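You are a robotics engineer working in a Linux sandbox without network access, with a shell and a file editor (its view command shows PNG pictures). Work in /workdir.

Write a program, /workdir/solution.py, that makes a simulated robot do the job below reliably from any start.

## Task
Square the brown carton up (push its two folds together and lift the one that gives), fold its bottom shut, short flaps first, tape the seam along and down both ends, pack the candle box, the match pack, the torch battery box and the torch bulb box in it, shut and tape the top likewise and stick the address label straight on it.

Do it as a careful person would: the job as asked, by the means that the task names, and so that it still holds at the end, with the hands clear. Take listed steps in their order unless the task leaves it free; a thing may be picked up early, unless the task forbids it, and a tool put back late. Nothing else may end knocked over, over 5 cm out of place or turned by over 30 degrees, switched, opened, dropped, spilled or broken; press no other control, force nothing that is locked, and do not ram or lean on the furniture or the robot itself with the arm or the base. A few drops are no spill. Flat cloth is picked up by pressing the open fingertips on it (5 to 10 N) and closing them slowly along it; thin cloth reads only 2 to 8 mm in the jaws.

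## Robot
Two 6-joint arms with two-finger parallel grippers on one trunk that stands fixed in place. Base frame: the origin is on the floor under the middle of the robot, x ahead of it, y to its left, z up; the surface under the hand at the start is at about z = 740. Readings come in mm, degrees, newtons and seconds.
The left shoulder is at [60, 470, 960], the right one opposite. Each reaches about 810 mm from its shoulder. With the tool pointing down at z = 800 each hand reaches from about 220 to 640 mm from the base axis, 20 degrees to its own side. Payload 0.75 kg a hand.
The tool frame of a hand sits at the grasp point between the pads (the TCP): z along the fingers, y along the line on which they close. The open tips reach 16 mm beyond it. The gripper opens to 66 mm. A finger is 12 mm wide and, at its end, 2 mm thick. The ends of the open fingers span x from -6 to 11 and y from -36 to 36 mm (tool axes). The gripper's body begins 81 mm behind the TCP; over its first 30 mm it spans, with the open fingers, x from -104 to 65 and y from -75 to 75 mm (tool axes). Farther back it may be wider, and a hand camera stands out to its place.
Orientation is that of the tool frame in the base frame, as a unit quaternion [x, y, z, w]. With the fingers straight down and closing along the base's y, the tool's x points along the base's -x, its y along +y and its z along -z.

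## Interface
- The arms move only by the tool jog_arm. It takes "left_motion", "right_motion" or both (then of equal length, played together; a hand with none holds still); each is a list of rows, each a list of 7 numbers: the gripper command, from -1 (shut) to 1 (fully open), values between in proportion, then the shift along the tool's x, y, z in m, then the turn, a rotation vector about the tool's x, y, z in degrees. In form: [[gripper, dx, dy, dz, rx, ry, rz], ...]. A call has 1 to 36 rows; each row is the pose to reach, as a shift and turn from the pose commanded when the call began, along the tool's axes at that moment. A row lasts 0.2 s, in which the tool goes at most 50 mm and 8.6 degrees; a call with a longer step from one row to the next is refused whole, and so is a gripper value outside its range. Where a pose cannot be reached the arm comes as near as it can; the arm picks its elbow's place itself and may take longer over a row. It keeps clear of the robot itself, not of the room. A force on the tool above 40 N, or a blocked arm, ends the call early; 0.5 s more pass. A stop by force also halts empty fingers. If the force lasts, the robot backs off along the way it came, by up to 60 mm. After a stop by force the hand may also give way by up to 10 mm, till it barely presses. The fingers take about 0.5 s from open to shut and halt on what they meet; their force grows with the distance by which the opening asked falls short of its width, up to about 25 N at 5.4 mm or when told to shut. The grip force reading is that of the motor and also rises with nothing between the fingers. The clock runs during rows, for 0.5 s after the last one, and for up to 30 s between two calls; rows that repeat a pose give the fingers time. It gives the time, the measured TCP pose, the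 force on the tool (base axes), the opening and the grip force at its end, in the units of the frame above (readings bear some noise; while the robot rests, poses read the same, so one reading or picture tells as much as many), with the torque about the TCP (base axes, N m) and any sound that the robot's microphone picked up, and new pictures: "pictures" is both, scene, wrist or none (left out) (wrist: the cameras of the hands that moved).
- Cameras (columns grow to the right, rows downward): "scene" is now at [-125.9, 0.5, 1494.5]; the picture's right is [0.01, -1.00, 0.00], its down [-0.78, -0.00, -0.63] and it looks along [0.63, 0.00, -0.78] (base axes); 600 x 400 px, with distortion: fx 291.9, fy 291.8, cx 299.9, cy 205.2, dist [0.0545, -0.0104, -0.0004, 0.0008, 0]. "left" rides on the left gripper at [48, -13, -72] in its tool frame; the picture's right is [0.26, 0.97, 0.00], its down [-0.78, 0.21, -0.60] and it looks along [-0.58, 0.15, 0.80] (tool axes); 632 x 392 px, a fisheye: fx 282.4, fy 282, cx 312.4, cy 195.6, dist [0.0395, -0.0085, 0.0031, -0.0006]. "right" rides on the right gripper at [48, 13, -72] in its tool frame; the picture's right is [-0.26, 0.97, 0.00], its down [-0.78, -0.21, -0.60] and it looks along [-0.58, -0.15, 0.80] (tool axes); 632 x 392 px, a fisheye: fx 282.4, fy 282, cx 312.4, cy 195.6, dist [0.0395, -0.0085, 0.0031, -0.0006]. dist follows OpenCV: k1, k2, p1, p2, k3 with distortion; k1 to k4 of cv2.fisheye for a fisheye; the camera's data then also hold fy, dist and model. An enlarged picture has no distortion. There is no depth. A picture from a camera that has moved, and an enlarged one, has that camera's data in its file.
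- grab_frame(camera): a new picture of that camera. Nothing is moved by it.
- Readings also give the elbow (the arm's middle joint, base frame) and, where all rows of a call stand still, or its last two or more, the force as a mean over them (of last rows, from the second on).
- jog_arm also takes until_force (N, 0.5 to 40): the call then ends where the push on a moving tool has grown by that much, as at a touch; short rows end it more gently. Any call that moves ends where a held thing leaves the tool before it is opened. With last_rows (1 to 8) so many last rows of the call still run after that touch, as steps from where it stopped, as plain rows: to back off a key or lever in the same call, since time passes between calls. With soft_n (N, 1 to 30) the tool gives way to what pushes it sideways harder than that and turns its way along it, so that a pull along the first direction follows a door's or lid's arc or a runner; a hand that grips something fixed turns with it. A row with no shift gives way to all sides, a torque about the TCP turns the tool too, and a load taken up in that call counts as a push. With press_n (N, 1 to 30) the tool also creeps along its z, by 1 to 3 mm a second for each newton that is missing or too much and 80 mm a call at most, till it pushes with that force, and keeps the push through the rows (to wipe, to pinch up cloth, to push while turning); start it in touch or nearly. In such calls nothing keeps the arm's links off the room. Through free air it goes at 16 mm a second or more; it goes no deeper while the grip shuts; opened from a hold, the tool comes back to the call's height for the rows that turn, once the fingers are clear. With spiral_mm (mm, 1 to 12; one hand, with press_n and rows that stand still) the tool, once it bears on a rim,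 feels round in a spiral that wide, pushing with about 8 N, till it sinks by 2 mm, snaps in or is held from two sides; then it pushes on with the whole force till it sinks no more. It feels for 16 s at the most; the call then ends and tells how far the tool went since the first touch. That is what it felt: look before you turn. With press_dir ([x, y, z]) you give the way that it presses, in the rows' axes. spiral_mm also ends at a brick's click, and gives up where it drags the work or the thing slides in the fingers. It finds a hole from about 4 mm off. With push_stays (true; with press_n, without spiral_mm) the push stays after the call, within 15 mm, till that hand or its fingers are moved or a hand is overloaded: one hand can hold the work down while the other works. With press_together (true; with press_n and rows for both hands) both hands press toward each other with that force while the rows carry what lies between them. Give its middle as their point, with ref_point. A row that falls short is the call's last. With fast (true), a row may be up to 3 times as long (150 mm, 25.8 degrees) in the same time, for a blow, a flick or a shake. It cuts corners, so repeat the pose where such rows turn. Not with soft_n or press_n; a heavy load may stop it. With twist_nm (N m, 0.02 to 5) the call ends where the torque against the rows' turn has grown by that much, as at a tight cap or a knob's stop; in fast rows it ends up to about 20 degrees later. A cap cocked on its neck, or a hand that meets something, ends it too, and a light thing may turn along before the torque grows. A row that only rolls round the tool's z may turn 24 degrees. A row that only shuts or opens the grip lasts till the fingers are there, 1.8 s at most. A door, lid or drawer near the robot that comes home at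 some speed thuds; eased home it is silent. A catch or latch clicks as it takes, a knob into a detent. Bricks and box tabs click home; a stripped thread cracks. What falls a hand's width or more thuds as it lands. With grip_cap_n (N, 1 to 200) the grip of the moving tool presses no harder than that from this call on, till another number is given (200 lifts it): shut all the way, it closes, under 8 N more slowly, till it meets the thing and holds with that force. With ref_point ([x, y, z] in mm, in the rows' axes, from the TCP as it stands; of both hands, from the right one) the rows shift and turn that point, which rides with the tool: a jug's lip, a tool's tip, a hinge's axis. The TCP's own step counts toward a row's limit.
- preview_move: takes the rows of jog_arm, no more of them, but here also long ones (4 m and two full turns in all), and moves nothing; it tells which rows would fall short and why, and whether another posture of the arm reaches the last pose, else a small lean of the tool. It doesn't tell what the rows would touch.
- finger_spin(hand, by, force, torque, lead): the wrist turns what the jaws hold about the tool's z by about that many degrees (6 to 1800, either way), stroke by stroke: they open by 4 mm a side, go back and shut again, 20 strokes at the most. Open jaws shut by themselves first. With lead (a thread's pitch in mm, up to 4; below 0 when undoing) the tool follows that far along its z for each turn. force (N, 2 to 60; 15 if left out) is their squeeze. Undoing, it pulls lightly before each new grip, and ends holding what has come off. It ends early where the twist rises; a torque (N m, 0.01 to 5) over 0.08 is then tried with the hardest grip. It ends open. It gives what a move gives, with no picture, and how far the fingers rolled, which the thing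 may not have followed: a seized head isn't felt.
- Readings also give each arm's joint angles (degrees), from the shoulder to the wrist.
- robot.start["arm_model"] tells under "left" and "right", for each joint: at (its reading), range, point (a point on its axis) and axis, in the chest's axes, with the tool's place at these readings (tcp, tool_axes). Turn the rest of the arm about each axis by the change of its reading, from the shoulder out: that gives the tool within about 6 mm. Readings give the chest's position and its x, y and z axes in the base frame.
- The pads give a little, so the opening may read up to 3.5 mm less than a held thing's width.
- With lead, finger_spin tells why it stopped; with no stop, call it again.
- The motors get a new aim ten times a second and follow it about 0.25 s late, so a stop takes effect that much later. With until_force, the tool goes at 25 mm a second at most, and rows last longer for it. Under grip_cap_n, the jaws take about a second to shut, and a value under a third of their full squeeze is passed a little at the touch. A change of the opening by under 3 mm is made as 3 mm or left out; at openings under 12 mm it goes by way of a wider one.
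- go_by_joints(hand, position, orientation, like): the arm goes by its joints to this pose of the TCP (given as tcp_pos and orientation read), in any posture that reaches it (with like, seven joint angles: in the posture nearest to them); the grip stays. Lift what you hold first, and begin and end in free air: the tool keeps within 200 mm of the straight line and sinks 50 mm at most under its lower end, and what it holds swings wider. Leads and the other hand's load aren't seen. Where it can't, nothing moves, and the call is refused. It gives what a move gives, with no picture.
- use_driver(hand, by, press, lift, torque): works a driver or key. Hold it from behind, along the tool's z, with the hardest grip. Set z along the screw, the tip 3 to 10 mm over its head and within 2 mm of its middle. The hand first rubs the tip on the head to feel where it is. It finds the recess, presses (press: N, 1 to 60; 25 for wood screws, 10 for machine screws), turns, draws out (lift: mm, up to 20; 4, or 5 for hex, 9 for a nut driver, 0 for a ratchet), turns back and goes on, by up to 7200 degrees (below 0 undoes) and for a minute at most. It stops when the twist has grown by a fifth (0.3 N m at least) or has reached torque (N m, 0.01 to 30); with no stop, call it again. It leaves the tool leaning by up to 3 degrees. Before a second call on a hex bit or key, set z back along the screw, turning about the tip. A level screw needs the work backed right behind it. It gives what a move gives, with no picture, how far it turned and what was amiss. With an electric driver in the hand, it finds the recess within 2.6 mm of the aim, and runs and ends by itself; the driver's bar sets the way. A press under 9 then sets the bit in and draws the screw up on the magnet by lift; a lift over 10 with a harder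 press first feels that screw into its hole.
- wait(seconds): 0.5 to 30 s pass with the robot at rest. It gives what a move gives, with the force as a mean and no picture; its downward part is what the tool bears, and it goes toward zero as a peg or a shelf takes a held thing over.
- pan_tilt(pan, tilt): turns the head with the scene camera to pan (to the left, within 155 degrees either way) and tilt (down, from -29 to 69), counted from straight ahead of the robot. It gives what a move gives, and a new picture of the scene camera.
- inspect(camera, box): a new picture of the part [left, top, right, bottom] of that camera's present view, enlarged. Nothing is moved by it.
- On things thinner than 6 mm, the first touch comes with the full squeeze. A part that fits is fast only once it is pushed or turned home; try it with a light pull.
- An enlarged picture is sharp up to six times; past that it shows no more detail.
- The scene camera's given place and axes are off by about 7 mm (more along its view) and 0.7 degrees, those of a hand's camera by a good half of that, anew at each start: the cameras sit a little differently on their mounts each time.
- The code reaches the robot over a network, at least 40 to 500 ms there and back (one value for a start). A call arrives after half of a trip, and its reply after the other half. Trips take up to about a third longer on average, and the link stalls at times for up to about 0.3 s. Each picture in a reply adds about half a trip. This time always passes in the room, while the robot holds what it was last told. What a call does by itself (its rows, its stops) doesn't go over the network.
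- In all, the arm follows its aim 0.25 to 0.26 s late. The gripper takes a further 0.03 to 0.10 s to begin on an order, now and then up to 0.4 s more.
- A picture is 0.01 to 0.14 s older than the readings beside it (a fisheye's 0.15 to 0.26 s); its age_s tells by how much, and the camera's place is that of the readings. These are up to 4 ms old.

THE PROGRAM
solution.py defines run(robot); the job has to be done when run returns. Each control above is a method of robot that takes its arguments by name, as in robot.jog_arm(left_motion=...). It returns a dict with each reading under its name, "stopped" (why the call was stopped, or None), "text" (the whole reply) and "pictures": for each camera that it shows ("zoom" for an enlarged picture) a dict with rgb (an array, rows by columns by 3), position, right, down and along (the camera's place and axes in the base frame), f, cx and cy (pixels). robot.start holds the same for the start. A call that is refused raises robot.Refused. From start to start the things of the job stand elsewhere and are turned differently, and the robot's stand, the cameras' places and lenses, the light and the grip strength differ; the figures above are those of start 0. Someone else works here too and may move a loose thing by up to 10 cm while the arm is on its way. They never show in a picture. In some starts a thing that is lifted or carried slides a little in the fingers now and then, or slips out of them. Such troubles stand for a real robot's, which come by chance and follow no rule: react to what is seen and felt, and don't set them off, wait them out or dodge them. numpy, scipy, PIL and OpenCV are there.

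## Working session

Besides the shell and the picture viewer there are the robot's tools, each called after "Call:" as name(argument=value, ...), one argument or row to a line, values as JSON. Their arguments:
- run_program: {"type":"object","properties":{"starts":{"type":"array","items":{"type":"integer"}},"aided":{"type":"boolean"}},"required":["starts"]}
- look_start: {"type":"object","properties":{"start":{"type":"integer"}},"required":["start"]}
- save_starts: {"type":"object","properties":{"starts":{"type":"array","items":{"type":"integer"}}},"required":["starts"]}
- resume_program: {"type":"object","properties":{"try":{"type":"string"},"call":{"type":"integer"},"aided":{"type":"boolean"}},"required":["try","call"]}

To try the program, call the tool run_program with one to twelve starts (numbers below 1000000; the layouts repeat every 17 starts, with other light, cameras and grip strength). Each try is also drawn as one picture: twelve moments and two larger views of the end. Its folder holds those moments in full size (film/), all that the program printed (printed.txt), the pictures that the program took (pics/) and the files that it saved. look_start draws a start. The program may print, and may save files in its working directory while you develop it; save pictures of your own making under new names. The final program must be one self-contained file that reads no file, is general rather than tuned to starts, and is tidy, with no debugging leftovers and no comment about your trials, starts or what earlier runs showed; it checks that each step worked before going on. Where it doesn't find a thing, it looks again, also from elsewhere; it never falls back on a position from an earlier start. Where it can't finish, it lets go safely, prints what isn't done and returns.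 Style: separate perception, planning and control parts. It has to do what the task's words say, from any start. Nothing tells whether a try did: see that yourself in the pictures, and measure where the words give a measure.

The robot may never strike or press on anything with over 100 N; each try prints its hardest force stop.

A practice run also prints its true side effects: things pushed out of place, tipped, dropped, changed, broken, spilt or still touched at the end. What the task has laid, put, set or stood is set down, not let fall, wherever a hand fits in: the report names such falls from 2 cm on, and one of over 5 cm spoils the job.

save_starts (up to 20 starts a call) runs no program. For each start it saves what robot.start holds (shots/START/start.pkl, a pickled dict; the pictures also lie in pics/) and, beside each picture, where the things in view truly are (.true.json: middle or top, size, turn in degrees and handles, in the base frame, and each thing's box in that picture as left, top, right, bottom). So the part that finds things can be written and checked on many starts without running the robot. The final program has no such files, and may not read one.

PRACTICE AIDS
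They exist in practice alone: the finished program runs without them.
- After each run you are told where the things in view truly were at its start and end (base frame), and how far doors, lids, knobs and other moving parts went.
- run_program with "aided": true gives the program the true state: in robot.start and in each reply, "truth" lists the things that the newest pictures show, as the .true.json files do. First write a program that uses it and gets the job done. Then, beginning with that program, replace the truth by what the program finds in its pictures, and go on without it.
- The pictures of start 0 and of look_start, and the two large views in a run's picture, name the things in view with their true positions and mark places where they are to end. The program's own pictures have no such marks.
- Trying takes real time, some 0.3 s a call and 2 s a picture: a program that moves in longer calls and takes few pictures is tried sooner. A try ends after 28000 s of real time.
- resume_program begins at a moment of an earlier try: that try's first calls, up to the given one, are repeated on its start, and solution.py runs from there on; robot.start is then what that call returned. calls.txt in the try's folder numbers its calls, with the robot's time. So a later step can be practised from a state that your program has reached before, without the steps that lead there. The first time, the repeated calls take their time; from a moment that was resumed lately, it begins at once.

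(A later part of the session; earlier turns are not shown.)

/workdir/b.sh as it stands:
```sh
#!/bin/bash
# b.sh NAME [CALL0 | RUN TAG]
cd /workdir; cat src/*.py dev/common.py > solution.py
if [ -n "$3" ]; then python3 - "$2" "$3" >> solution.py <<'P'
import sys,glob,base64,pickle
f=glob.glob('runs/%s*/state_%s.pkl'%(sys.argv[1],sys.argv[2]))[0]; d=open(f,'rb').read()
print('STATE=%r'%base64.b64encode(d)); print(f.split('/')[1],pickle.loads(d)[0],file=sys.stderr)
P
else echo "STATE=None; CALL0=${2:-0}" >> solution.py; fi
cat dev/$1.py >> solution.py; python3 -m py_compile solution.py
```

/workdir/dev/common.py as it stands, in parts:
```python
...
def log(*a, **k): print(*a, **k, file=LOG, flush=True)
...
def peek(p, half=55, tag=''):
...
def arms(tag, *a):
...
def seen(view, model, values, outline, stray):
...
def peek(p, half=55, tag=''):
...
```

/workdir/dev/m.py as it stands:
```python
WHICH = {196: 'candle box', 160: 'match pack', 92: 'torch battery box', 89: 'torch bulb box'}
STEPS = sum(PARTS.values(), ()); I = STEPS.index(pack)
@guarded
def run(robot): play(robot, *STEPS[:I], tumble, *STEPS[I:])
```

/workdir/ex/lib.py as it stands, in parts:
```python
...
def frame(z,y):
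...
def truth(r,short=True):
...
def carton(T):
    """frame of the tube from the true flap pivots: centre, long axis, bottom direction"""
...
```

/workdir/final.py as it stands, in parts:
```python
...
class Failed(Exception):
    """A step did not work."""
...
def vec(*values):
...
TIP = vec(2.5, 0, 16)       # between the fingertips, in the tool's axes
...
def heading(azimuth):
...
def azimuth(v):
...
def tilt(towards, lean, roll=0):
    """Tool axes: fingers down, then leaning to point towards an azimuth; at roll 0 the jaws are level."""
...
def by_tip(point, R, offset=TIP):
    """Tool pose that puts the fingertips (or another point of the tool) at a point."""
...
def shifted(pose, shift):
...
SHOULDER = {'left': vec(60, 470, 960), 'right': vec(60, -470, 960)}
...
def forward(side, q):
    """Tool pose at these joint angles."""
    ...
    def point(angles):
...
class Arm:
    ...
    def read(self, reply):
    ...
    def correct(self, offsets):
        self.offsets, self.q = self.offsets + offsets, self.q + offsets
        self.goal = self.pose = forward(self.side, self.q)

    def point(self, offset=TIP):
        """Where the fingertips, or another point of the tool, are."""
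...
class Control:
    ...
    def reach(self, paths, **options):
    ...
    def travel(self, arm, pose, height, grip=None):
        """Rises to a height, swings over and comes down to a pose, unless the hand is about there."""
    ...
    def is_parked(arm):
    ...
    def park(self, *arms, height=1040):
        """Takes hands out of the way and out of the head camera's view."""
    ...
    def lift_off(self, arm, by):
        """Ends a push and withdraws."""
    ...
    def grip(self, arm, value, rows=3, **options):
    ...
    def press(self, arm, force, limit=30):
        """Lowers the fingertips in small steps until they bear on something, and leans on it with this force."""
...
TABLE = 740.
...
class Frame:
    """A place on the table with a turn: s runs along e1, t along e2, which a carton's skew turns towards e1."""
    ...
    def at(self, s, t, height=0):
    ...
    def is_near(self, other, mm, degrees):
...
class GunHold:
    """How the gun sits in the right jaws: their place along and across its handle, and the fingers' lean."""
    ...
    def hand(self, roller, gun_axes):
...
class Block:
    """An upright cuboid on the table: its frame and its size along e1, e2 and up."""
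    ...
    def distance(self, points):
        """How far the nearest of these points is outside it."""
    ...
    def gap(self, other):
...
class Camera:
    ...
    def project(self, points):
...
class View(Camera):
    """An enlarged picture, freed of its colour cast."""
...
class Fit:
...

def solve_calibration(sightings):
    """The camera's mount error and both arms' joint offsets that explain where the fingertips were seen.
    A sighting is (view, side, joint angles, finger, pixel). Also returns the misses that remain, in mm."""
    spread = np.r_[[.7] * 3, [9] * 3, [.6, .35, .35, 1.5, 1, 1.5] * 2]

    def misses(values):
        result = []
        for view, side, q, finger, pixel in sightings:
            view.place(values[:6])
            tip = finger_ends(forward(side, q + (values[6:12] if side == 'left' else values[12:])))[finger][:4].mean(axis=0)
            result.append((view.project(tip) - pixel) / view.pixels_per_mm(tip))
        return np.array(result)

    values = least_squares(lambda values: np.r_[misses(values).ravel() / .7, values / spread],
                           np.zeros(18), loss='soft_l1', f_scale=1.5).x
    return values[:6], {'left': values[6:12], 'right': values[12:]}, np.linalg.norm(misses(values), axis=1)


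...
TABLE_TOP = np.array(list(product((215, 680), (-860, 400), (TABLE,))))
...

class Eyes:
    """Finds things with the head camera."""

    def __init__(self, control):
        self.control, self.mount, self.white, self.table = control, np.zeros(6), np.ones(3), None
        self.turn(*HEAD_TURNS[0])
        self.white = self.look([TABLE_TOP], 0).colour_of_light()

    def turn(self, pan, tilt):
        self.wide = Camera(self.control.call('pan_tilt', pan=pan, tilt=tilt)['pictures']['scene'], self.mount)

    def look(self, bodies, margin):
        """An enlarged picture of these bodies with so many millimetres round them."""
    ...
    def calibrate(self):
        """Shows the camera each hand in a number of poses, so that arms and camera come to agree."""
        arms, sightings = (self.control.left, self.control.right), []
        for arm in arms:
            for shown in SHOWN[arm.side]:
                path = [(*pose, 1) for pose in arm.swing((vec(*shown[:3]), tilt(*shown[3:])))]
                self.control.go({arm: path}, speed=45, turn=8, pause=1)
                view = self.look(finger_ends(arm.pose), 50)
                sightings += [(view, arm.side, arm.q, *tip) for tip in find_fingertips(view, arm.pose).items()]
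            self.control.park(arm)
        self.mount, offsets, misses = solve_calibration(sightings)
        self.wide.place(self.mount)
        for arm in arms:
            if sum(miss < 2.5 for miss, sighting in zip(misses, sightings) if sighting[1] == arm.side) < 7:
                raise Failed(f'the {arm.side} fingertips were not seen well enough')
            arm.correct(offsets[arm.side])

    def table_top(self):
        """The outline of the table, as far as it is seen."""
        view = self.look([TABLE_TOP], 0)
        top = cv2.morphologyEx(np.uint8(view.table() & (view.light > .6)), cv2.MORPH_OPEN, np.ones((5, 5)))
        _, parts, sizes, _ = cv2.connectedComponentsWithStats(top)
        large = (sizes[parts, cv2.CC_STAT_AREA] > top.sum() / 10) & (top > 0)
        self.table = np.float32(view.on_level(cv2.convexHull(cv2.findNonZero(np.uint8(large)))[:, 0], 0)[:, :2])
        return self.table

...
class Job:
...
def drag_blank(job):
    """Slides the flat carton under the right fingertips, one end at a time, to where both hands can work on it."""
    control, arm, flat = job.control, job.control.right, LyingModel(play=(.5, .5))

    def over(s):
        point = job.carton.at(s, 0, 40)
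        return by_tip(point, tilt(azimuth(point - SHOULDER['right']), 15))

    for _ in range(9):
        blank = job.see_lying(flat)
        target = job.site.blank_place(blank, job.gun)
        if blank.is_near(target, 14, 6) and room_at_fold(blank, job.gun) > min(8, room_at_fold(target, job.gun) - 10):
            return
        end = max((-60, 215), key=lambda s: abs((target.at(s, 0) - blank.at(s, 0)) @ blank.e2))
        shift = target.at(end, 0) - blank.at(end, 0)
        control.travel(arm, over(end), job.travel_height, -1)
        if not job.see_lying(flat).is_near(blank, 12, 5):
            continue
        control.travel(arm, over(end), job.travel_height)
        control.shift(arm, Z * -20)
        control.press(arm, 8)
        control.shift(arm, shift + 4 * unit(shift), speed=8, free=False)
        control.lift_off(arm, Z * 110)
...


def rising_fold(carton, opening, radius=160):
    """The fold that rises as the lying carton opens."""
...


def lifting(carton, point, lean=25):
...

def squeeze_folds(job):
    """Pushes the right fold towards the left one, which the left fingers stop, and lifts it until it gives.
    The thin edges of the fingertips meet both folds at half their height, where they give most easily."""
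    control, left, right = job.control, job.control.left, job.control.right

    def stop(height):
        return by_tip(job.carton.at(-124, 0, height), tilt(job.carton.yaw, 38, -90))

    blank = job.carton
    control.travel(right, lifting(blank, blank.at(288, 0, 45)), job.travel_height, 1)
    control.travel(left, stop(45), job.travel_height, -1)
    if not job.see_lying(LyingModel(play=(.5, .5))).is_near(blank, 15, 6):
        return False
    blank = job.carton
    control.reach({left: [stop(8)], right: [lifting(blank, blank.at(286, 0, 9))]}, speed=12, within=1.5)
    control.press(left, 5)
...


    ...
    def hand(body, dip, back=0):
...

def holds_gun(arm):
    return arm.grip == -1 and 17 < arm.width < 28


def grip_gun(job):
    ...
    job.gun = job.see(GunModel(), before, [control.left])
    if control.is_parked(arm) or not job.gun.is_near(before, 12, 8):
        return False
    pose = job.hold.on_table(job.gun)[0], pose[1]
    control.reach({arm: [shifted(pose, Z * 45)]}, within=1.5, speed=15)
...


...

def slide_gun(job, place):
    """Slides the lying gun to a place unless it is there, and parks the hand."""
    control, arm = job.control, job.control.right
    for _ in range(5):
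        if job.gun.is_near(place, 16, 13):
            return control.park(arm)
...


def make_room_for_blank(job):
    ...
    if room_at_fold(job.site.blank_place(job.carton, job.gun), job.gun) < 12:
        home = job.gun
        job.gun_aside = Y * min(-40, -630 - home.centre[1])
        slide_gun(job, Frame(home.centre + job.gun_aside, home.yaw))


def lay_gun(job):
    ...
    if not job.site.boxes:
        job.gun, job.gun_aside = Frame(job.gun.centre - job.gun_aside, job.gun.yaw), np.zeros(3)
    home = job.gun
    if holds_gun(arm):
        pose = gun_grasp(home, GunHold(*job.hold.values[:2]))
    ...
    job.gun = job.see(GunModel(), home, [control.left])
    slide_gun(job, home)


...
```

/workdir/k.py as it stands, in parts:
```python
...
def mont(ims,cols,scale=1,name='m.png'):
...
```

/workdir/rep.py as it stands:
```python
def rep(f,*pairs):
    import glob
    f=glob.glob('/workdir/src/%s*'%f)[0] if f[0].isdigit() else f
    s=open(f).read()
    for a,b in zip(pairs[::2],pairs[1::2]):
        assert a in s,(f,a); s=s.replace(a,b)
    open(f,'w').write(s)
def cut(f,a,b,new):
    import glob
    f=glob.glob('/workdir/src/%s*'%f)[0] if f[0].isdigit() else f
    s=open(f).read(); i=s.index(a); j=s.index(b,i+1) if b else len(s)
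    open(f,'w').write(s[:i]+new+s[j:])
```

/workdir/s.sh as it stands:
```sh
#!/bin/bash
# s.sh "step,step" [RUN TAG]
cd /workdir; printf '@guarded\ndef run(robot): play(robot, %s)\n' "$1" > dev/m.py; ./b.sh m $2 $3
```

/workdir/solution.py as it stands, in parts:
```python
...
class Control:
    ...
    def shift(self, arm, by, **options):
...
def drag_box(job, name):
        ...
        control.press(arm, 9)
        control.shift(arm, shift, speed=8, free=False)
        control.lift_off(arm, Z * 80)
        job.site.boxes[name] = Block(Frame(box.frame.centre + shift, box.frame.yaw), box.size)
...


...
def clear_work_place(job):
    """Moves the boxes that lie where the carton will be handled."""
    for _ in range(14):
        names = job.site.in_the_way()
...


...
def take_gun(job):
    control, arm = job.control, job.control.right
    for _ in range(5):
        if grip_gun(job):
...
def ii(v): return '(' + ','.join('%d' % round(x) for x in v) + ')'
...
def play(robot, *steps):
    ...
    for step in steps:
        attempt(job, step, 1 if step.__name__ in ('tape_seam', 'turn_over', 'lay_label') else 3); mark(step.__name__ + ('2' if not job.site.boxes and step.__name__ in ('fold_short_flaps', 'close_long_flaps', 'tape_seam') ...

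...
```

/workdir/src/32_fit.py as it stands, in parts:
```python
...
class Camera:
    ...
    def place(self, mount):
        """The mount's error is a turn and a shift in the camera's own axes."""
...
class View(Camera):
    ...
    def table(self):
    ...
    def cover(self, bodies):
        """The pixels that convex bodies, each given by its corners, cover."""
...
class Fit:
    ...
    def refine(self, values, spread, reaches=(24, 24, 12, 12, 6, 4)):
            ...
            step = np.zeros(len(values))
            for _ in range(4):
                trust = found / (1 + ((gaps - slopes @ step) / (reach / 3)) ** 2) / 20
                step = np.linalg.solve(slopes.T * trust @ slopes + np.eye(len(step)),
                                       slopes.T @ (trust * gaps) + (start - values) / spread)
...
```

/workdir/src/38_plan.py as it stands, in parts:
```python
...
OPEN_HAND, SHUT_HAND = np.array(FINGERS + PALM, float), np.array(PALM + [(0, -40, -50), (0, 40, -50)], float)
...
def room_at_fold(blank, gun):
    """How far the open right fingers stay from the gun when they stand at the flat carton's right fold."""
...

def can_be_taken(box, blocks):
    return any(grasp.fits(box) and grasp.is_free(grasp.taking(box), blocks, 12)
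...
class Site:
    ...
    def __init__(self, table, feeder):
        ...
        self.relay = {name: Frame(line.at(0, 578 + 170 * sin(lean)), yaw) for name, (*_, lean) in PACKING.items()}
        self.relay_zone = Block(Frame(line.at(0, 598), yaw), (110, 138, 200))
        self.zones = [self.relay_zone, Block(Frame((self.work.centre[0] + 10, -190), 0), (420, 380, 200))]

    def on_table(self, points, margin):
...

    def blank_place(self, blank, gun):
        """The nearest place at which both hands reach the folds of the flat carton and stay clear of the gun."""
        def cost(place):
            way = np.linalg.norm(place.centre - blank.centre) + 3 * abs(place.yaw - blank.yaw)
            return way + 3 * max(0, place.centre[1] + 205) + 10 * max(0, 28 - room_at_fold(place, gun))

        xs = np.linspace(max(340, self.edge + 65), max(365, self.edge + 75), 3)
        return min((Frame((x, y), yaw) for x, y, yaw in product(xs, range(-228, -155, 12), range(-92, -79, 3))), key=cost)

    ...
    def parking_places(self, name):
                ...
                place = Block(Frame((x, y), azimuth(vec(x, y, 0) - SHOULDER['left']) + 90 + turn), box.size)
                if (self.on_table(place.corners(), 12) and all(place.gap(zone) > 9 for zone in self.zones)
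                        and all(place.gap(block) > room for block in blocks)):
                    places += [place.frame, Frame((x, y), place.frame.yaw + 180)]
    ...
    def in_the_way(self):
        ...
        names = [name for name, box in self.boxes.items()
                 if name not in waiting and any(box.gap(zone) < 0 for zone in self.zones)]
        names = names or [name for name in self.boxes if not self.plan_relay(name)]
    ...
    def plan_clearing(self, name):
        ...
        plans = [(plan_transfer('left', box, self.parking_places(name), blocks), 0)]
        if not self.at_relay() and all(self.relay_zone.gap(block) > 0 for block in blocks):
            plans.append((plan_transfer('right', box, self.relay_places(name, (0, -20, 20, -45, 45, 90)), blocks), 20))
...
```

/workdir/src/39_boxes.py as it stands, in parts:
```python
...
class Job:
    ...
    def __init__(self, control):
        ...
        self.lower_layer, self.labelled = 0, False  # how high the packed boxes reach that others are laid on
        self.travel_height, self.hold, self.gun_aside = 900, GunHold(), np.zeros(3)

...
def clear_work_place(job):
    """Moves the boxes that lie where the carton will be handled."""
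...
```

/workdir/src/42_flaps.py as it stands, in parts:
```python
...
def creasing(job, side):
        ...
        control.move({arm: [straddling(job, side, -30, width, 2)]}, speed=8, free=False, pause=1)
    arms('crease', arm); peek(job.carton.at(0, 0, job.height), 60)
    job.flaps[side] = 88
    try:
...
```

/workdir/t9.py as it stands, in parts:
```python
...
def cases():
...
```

```bash
cd /workdir
cat > e.py <<'E'
from rep import *
rep('33','''def solve_calibration(sightings):
    """The camera's mount error and both arms' joint offsets that explain where the fingertips were seen.
    A sighting is (view, side, joint angles, finger, pixel). Also returns the misses that remain, in mm."""
    spread = np.r_[[.7] * 3, [9] * 3, [.6, .35, .35, 1.5, 1, 1.5] * 2]
''','''def solve_calibration(sightings, touches):
    """The camera's mount error and both arms' joint offsets that explain where the fingertips were seen,
    (view, side, joint angles, finger, pixel), and where they met the table, (side, joint angles).
    Also returns by how many mm the sightings are still missed."""
    spread = np.r_[[.7] * 3, [9] * 3, [.6, .35, .35, 1.5, 1, 1.5] * 2]

    def offsets(values):
        return {'left': values[6:12], 'right': values[12:]}

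    def heights(values):
        poses = [forward(side, q + offsets(values)[side]) for side, q in touches]
        return np.array([(p + R @ TIP)[2] - TABLE for p, R in poses])
''',"q + (values[6:12] if side == 'left' else values[12:])))","q + offsets(values)[side]))",
"np.r_[misses(values).ravel() / .7, values / spread]","np.r_[misses(values).ravel() / .7, heights(values) / .6, values / spread]",
"return values[:6], {'left': values[6:12], 'right': values[12:]}, np","return values[:6], offsets(values), np")
cut('35','        self.mount, offsets, misses = solve_calibration(sightings)','    def table_top','''        self.adopt(sightings, [])
        self.table_top()
        self.adopt(sightings, [touch for arm in arms for touch in self.touch_table(arm)])

    def adopt(self, sightings, touches):
        self.mount, offsets, misses = solve_calibration(sightings, touches)
        self.wide.place(self.mount)
        log('calibration', len(misses), np.median(misses).round(2), misses.max().round(1), self.mount, offsets['left'], offsets['right'])
        for arm in self.control.left, self.control.right:
            if sum(miss < 2.5 for miss, sighting in zip(misses, sightings) if sighting[1] == arm.side) < 7:
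                raise Failed(f'the {arm.side} fingertips were not seen well enough')
            arm.correct(offsets[arm.side])

    def touch_table(self, arm):
        """Feels for the table at a bare spot, since the camera tells heights poorly; returns the touch in a list."""
        control, view = self.control, self.look([TABLE_TOP], 0)
        bare = view.table()
        for spot in sorted(TOUCH_SPOTS, key=lambda spot: np.linalg.norm(spot - NEAR_THE_WORK[arm.side])):
            disc = view.cover([np.array([spot + 52 * heading(angle) for angle in range(0, 360, 30)])]) > 0
            if 330 < np.linalg.norm((spot - SHOULDER[arm.side])[:2]) < 560 and disc.any() and bare[disc].mean() > .99:
                pose = by_tip(spot + Z * 45, tilt(azimuth(spot - SHOULDER[arm.side]), 0))
                control.travel(arm, pose, 900, -1)
                control.reach({arm: [shifted(pose, Z * -30)]}, speed=12)
                control.press(arm, 4)
                touches = [(arm.side, arm.q - arm.offsets)] if abs(arm.point()[2] - TABLE) < 12 else []; log('touch', arm.side, arm.point())
                control.lift_off(arm, Z * 60)
                control.park(arm)
                return touches
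        return []

''')
rep('35','''


class Eyes:''','''
TOUCH_SPOTS = np.array(list(product(range(280, 521, 20), range(-640, 361, 20), (TABLE,))))
NEAR_THE_WORK = {'left': vec(400, -60, TABLE), 'right': vec(420, -280, TABLE)}


class Eyes:''')
rep('20',"self.offsets, self.q = self.offsets + offsets, self.q + offsets","self.offsets, self.q = offsets, self.q - self.offsets + offsets")
rep('38','''def can_be_taken(''','''def stopping(blank, height):
    """The left hand as it stops the flat carton's left fold."""
    return by_tip(blank.at(-124, 0, height), tilt(blank.yaw, 38, -90))


def can_be_taken(''',
'''    def blank_place(self, blank, gun):
        """The nearest place at which both hands reach the folds of the flat carton and stay clear of the gun."""
''','''    def room_for_hands(self, blank, gun):
        """How far the hands at the flat carton's folds stay from the gun and, as the left one yields, from the feeder."""
        yielded = shifted(stopping(blank, 3), vec(18, 12, 0))
        return min(room_at_fold(blank, gun), self.feeder.distance(yielded[0] + SHUT_HAND @ yielded[1].T) + 8)

    def blank_place(self, blank, gun):
        """The nearest place at which both hands reach the folds of the flat carton and have room there."""
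''',
"return way + 3 * max(0, place.centre[1] + 205) + 10 * max(0, 28 - room_at_fold(place, gun))","return way + 3 * max(0, abs(place.centre[1] + 217) - 12) + 10 * max(0, 28 - self.room_for_hands(place, gun))",
"range(-228, -155, 12)","range(-240, -155, 12)",
"        self.zones = [self.relay_zone, Block(Frame((self.work.centre[0] + 10, -190), 0), (420, 380, 200))]\n",
"        self.zones = {'relay': self.relay_zone, 'work': Block(Frame((self.work.centre[0] + 10, -190), 0), (420, 380, 200))}\n",
"for zone in self.zones)\n                        and","for zone in self.zones.values())\n                        and",
'''                 if name not in waiting and any(box.gap(zone) < 0 for zone in self.zones)]''',
'''                 if any(box.gap(zone) < 0 for use, zone in self.zones.items() if use != 'relay' or name not in waiting)]''')
rep('38',"        self.relay_zone = Block(Frame(line.at(0, 598), yaw), (110, 138, 200))\n","",
"{'relay': self.relay_zone, 'work'","{'relay': Block(Frame(line.at(0, 598), yaw), (110, 138, 200)),\n                      'work'",
"self.relay_zone.gap","self.zones['relay'].gap")
rep('40','''        if blank.is_near(target, 14, 6) and room_at_fold(blank, job.gun) > min(8, room_at_fold(target, job.gun) - 10):
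''','''        room, best_room = (job.site.room_for_hands(place, job.gun) for place in (blank, target))
        if blank.is_near(target, 14, 6) and room > min(8, best_room - 10):
''',
'def squeeze_folds(job):','def squeeze_folds(job, height):',
'''    control, left, right = job.control, job.control.left, job.control.right

    def stop(height):
        return by_tip(job.carton.at(-124, 0, height), tilt(job.carton.yaw, 38, -90))

    blank = job.carton
''','''    control, left, right, blank = job.control, job.control.left, job.control.right, job.carton
''','stop(45)','stopping(blank, 45)',"[stop(8)], right: [lifting(blank, blank.at(286, 0, 9))]","[stopping(blank, 8)], right: [lifting(blank, blank.at(286, 0, height))]",
'''    for _ in range(4):
        drag_blank(job)
        if squeeze_folds(job):''','''    for height in 9.5, 12, 7, 9.5:
        drag_blank(job)
        clear_left_fold(job)
        if squeeze_folds(job, height):''',
'''def rising_fold(''','''def clear_left_fold(job):
    """Moves the boxes on which the left hand would come to rest as it stops the fold."""
    job.site.zones['fold'] = Block(Frame(job.carton.at(-200, 10), job.carton.yaw), (150, 85, 200))
    try:
        clear_work_place(job)
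    finally:
        del job.site.zones['fold']


def rising_fold(''')
rep('42','''    arms('crease', arm); peek(job.carton.at(0, 0, job.height), 60)
''','''    control.grip(arm, arm.grip, 16)     # a crease takes some seconds to set
    arms('crease', arm); peek(job.carton.at(0, 0, job.height), 60)
''')
rep('39',"self.travel_height, self.hold, self.gun_aside = 900, GunHold(), np.zeros(3)","self.gun_home, self.gun_aside = self.gun, np.zeros(3)\n        self.travel_height, self.hold = 900, GunHold()")
rep('50','''    if control.is_parked(arm) or not job.gun.is_near(before, 12, 8):
        return False
''','''    if not job.gun.is_near(before, 12, 8):
        job.gun_home = Frame(job.gun.centre - job.gun_aside, job.gun.yaw)
        return False
    if control.is_parked(arm):
        return False
''',
'''def slide_gun(job, place):
    """Slides the lying gun to a place unless it is there, and parks the hand."""''','''def slide_gun(job, within):
    """Slides the lying gun to its place unless it is within so many mm of it, and parks the hand."""''',
'''        if job.gun.is_near(place, 16, 13):''','''        place = gun_place(job)
        if job.gun.is_near(place, within, 21):''',
'''        home = job.gun
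        job.gun_aside = Y * min(-40, -630 - home.centre[1])
        slide_gun(job, Frame(home.centre + job.gun_aside, home.yaw))
''','''        job.gun_aside = Y * min(-40, -630 - job.gun_home.centre[1])
        slide_gun(job, 18)
''',
'''        job.gun, job.gun_aside = Frame(job.gun.centre - job.gun_aside, job.gun.yaw), np.zeros(3)
    home = job.gun
''','''        job.gun_aside = np.zeros(3)
    home = gun_place(job)
''',"    slide_gun(job, home)","    slide_gun(job, 30)",
'''def holds_gun(''','''def gun_place(job):
    return Frame(job.gun_home.centre + job.gun_aside, job.gun_home.yaw)


def holds_gun(''')
E
PYTHONPATH=. python3 e.py; grep -n "def cover" -A10 src/32_fit.py; grep -n "def table" -A14 src/3[24]*.py; grep -n "zones\|relay_zone" src/*.py t8.py | cut -c1-140
```

```text
87:    def cover(self, bodies):
88-        """The pixels that convex bodies, each given by its corners, cover."""
89-        mask = np.zeros(self.light.shape, np.uint8)
90-        for body in bodies:
91-            cv2.fillConvexPoly(mask, cv2.convexHull(np.int32(self.project(body) * 16)), 1, shift=4)
92-        return mask
93-
94-    def outline(self, bodies, spacing=4):
95-        """Points of the bodies' joint outline, as weights of their corners, and the outward normals there."""
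96-        corners = self.project(np.vstack(bodies))
97-        weights, normals, first, single = [], [], 0, np.eye(len(corners))
src/32_fit.py:67:    def table(self):
src/32_fit.py-68-        return self.tinted((-.38, -.05), (-.42, -.12)) & (self.colourful > .05)
src/32_fit.py-69-
src/32_fit.py-70-    def card(self):
src/32_fit.py-71-        return self.tinted((.02, .5), (-.8, -.24)) & (self.red + self.blue < 0) & (self.colourful > .1) & ~self.floor
src/32_fit.py-72-
src/32_fit.py-73-    def tape(self):
src/32_fit.py-74-        return (self.red - self.blue > .98) & (self.red > .3) & (self.colourful > .1)
src/32_fit.py-75-
src/32_fit.py-76-    def white(self):
src/32_fit.py-77-        return self.tinted((-.12, .12), (-.22, .15)) & (self.light > .85)
src/32_fit.py-78-
src/32_fit.py-79-    def pale(self):
src/32_fit.py-80-        """Paper and the room's wall."""
src/32_fit.py-81-        return self.tinted((-.12, .22), (-.3, .15)) & (self.light > .6)
src/38_plan.py:112:        self.zones = {'relay': Block(Frame(line.at(0, 598), yaw), (110, 138, 200)),
src/38_plan.py:152:                if (self.on_table(place.corners(), 12) and all(place.gap(zone) > 9 for zone in self.zones.values())
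src/38_plan.py:173:                 if any(box.gap(zone) < 0 for use, zone in self.zones.items() if use != 'relay' or name not in waiting)]
src/38_plan.py:181:        if not self.at_relay() and all(self.zones['relay'].gap(block) > 0 for block in blocks):
src/40_square.py:36:    job.site.zones['fold'] = Block(Frame(job.carton.at(-200, 10), job.carton.yaw), (150, 85, 200))
src/40_square.py:40:        del job.site.zones['fold']
```

```bash
cd /workdir && cat t9.py | cut -c1-220 | head -24; sed -n 36,66p src/32_fit.py; ls runs/107_start34/pics | sed -n '36,52p' | tr '\n' ' '
```

```text
# offline check of the survey's searches and fits on stored pictures
exec(open('st.py').read())
import re,os
def seen(*a): LAST[:]=a[2:]
LAST=[]
def load(f):
    d=json.load(open(f.replace('.png','.json'))); d={k:(np.array(v) if isinstance(v,list) else v) for k,v in d.items()}; d['rgb']=cv2.imread(f)[...,::-1]; return d
def cases():
    done=set()
    for d in sorted(glob.glob('runs/*'),reverse=True):
        s=d.split('start')[1]
        if s in done or not os.path.exists(d+'/log.txt'): continue
        L=open(d+'/log.txt').read(); m=re.search(r'^calibration \S+ \S+ \S+ \[([^\]]*)\]',L,re.M)
        if not m: continue
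        done.add(s); mount=np.array(m.group(1).split(),float)
        fs=sorted(glob.glob(d+'/pics/*zoom.png'))[:45]; P=[load(f) for f in fs]
        t=json.load(open(glob.glob('shots/%d/pics/*scene*.true.json'%(int(s)%17))[0])); t=t if isinstance(t,list) else t.get('things')
        T={}
        for n in list(BOXES)+['tape gun']:
            m=re.search(r'see %s .*\| \((-?\d+),(-?\d+),\d+\) (\S+)'%n,L)
            if m: T[n]=vec(*map(float,m.groups()))
        white=View(P[0],np.zeros(6),np.ones(3)).colour_of_light()
        yield s,mount,white,P,T
if __name__=='__main__':

    def pixels_per_mm(self, point):
        return self.focus / ((point - self.origin) @ self.axes[:, 2])


class View(Camera):
    """An enlarged picture, freed of its colour cast."""

    def __init__(self, picture, mount, white, table=None):
        super().__init__(picture, mount)
        self.rgb = (cv2.GaussianBlur(np.float32(picture['rgb']), (0, 0), .9) + 1) / np.float32(white)
        self.red, self.blue = (np.log(self.rgb[..., channel] / self.rgb[..., 1]) for channel in (0, 2))
        self.light = self.rgb.max(axis=2)               # 1 on the table
        self.colourful = self.light - self.rgb.min(axis=2)
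        self.floor = np.zeros(self.light.shape, bool)   # it may be as brown as card
        if table is not None:
            self.floor = self.cover([np.array([(x, y, TABLE + z) for x, y in table for z in (0, 280)])]) == 0

    def tinted(self, red, blue):
        return (red[0] < self.red) & (self.red < red[1]) & (blue[0] < self.blue) & (self.blue < blue[1])

    def colour_of_light(self):
        """For a picture that still has its colour cast: what the table tells of it."""
        table = self.tinted((-.45, .06), (-.55, 0)) & (self.red + self.blue < -.28) & (self.light > 45)
        if table.mean() < .03:
            raise Failed('the table is not in sight')
        return np.median(self.rgb[table], axis=0) / np.exp(np.insert(TABLE_TINT, 1, 0))

    def coloured(self, *names):
        return np.any([self.tinted(*TINTS[name]) for name in names], axis=0) & (self.colourful > .13)

040_zoom.png 042_zoom.json 042_zoom.png 045_zoom.json 045_zoom.png 047_zoom.json 047_zoom.png 050_zoom.json 050_zoom.png 051_zoom.json 051_zoom.png 052_zoom.json 052_zoom.png 053_zoom.json 053_zoom.png 054_zoom.json 054_zoom.png 
```

```bash
cd /workdir && cat > e.py <<'E'
from rep import *
cut('35','    def touch_table','    def table_top','''    def bare_spots(self, side):
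        """Spots of the table with nothing on them that a hand reaches upright, the nearest to its work first."""
        view = self.look([TABLE_TOP], 0)
        bare = view.table()
        for spot in sorted(TOUCH_SPOTS, key=lambda spot: np.linalg.norm(spot - NEAR_THE_WORK[side])):
            disc = view.cover([np.array([spot + 52 * heading(angle) for angle in range(0, 360, 30)])]) > 0
            if 330 < np.linalg.norm((spot - SHOULDER[side])[:2]) < 560 and disc.any() and bare[disc].mean() > .99:
                yield spot

    def touch_table(self, arm):
        """Feels for the table, since the camera tells heights poorly; returns the touch, if any, in a list."""
        control, spot = self.control, next(self.bare_spots(arm.side), None)
        if spot is None:
            return []
        pose = by_tip(spot + Z * 45, tilt(azimuth(spot - SHOULDER[arm.side]), 0))
        control.travel(arm, pose, 900, -1)
        control.reach({arm: [shifted(pose, Z * -30)]}, speed=12)
        control.press(arm, 4)
        touches = [(arm.side, arm.q - arm.offsets)] if abs(arm.point()[2] - TABLE) < 12 else []; log('touch', arm.side, arm.point())
        control.lift_off(arm, Z * 60)
        control.park(arm)
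        return touches

''')
E
PYTHONPATH=. python3 e.py; cat > t32.py <<'E'
src=open('t9.py').read().split("if __name__")[0]; exec(src)
ims=[]
for s,mount,white,P,T in cases():
    wide=[p for p in P if abs(p['f']-P[0]['f'])<20]
    if len(wide)<2: continue
    e=object.__new__(Eyes); v=View(wide[1],mount,white); e.look=lambda *a: v
    sp=[next(e.bare_spots(sd),None) for sd in SHOULDER]
    print(s,int(s)%17,[None if p is None else p[:2].astype(int).tolist() for p in sp],end='; ')
    im=np.uint8(np.clip(v.rgb*118,0,255))
    for p in sp:
        if p is not None: cv2.polylines(im,[np.int32(v.project(np.array([p+52*heading(a) for a in range(0,360,30)])))],True,(255,0,255),2)
    ims.append((int(s)%17,im))
D=dict(ims); mont([D[k] for k in sorted(D)][:16],4,.55)
E
python3 t32.py
```

```text
59 8 [[440, 60], [500, -520]]; 58 7 [[400, 140], [520, -280]]; 53 2 [[300, 120], [380, -620]]; 52 1 [[400, 100], [420, -540]]; 50 16 [[380, 100], [380, -640]]; 47 13 [[280, 60], [460, -100]]; 46 12 [[320, 20], [400, -480]]; 45 11 [[340, 0], [520, -240]]; 44 10 [[320, -20], [320, -20]]; 19 2 [[300, 120], [380, -620]]; 18 1 [[400, 100], [420, -540]]; 30 13 [[280, 60], [460, -100]]; 29 12 [[320, 20], [400, -480]]; 27 10 [[320, -20], [320, -20]]; 26 9 [[360, 0], [360, 0]]; 25 8 [[440, 60], [500, -520]]; 24 7 [[400, 140], [520, -280]]; 23 6 [[340, 160], [340, -100]]; 17 0 [[520, 180], [380, -100]]; 33 16 [[380, 100], [380, -640]]; 32 15 [[280, 120], [420, -620]]; 21 4 [[300, 0], [420, -140]]; 20 3 [[300, 60], [380, -100]]; 9 9 [[360, 0], [360, 0]]; 7 7 [[400, 140], [520, -280]]; 5 5 [[400, 200], [280, -220]]; 15 15 [[280, 120], [420, -620]]; 13 13 [[280, 60], [460, -100]]; 12 12 [[320, 20], [400, -480]]; 11 11 [[340, 0], [520, -240]]; 10 10 [[320, -20], [320, -20]]; 8 8 [[440, 60], [500,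 -520]]; 4 4 [[300, 0], [420, -140]]; 2 2 [[300, 120], [380, -620]]; 0 0 [[520, 180], [380, -100]]; 
```

View /workdir/m.png

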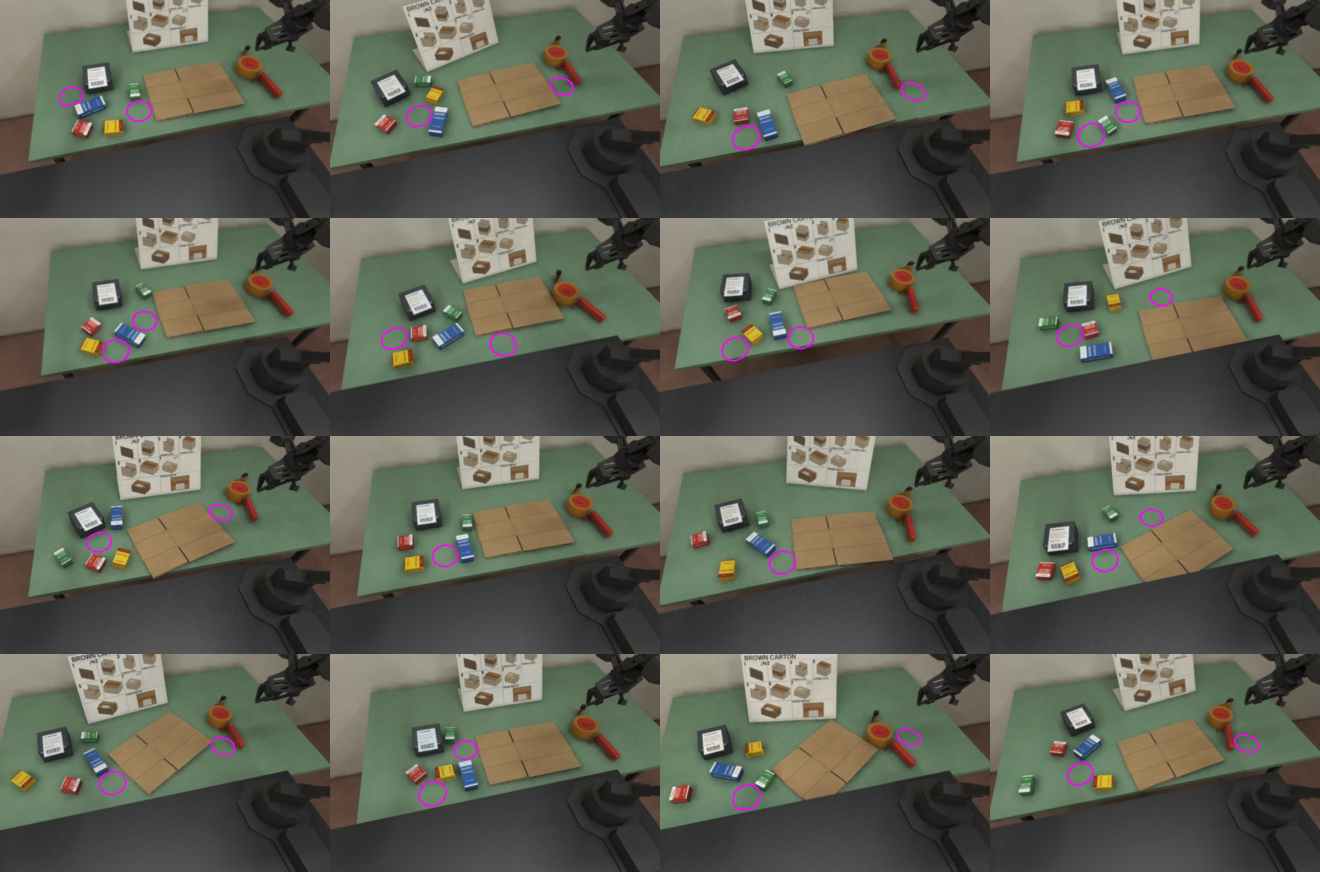

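```bash
cd /workdir && cat > e.py <<'E'
from rep import *
rep('35','range(280, 521, 20)','range(280, 481, 20)')
rep('39','''        control.shift(arm, shift, speed=8, free=False)
''','''        for _ in range(4):
            control.shift(arm, shift / 4, speed=8, free=False); arms('drag %d %s' % (lean, ii(shift)), arm); peek(box.frame.centre, 35); log(ii(arm.point()), RB.truth.get(name, {}).get('centre'))
''','for _ in range(14):','for _ in range(5):')
E
PYTHONPATH=. python3 e.py; python3 t32.py | tr ';' '\n' | grep -E "None| (7|8|11) "; ./s.sh "clear_work_place, square_up"; sed -i 's/attempt(job, step, 1 if step.__name__ in (/attempt(job, step, 1 if step.__name__ in ("clear_work_place", /' solution.py
```

```text
59 8 [[440, 60], [420, -540]]
 58 7 [[400, 140], [420, -100]]
 45 11 [[340, 0], [480, -160]]
 25 8 [[440, 60], [420, -540]]
 24 7 [[400, 140], [420, -100]]
 7 7 [[400, 140], [420, -100]]
 11 11 [[340, 0], [480, -140]]
 8 8 [[440, 60], [420, -540]]
```

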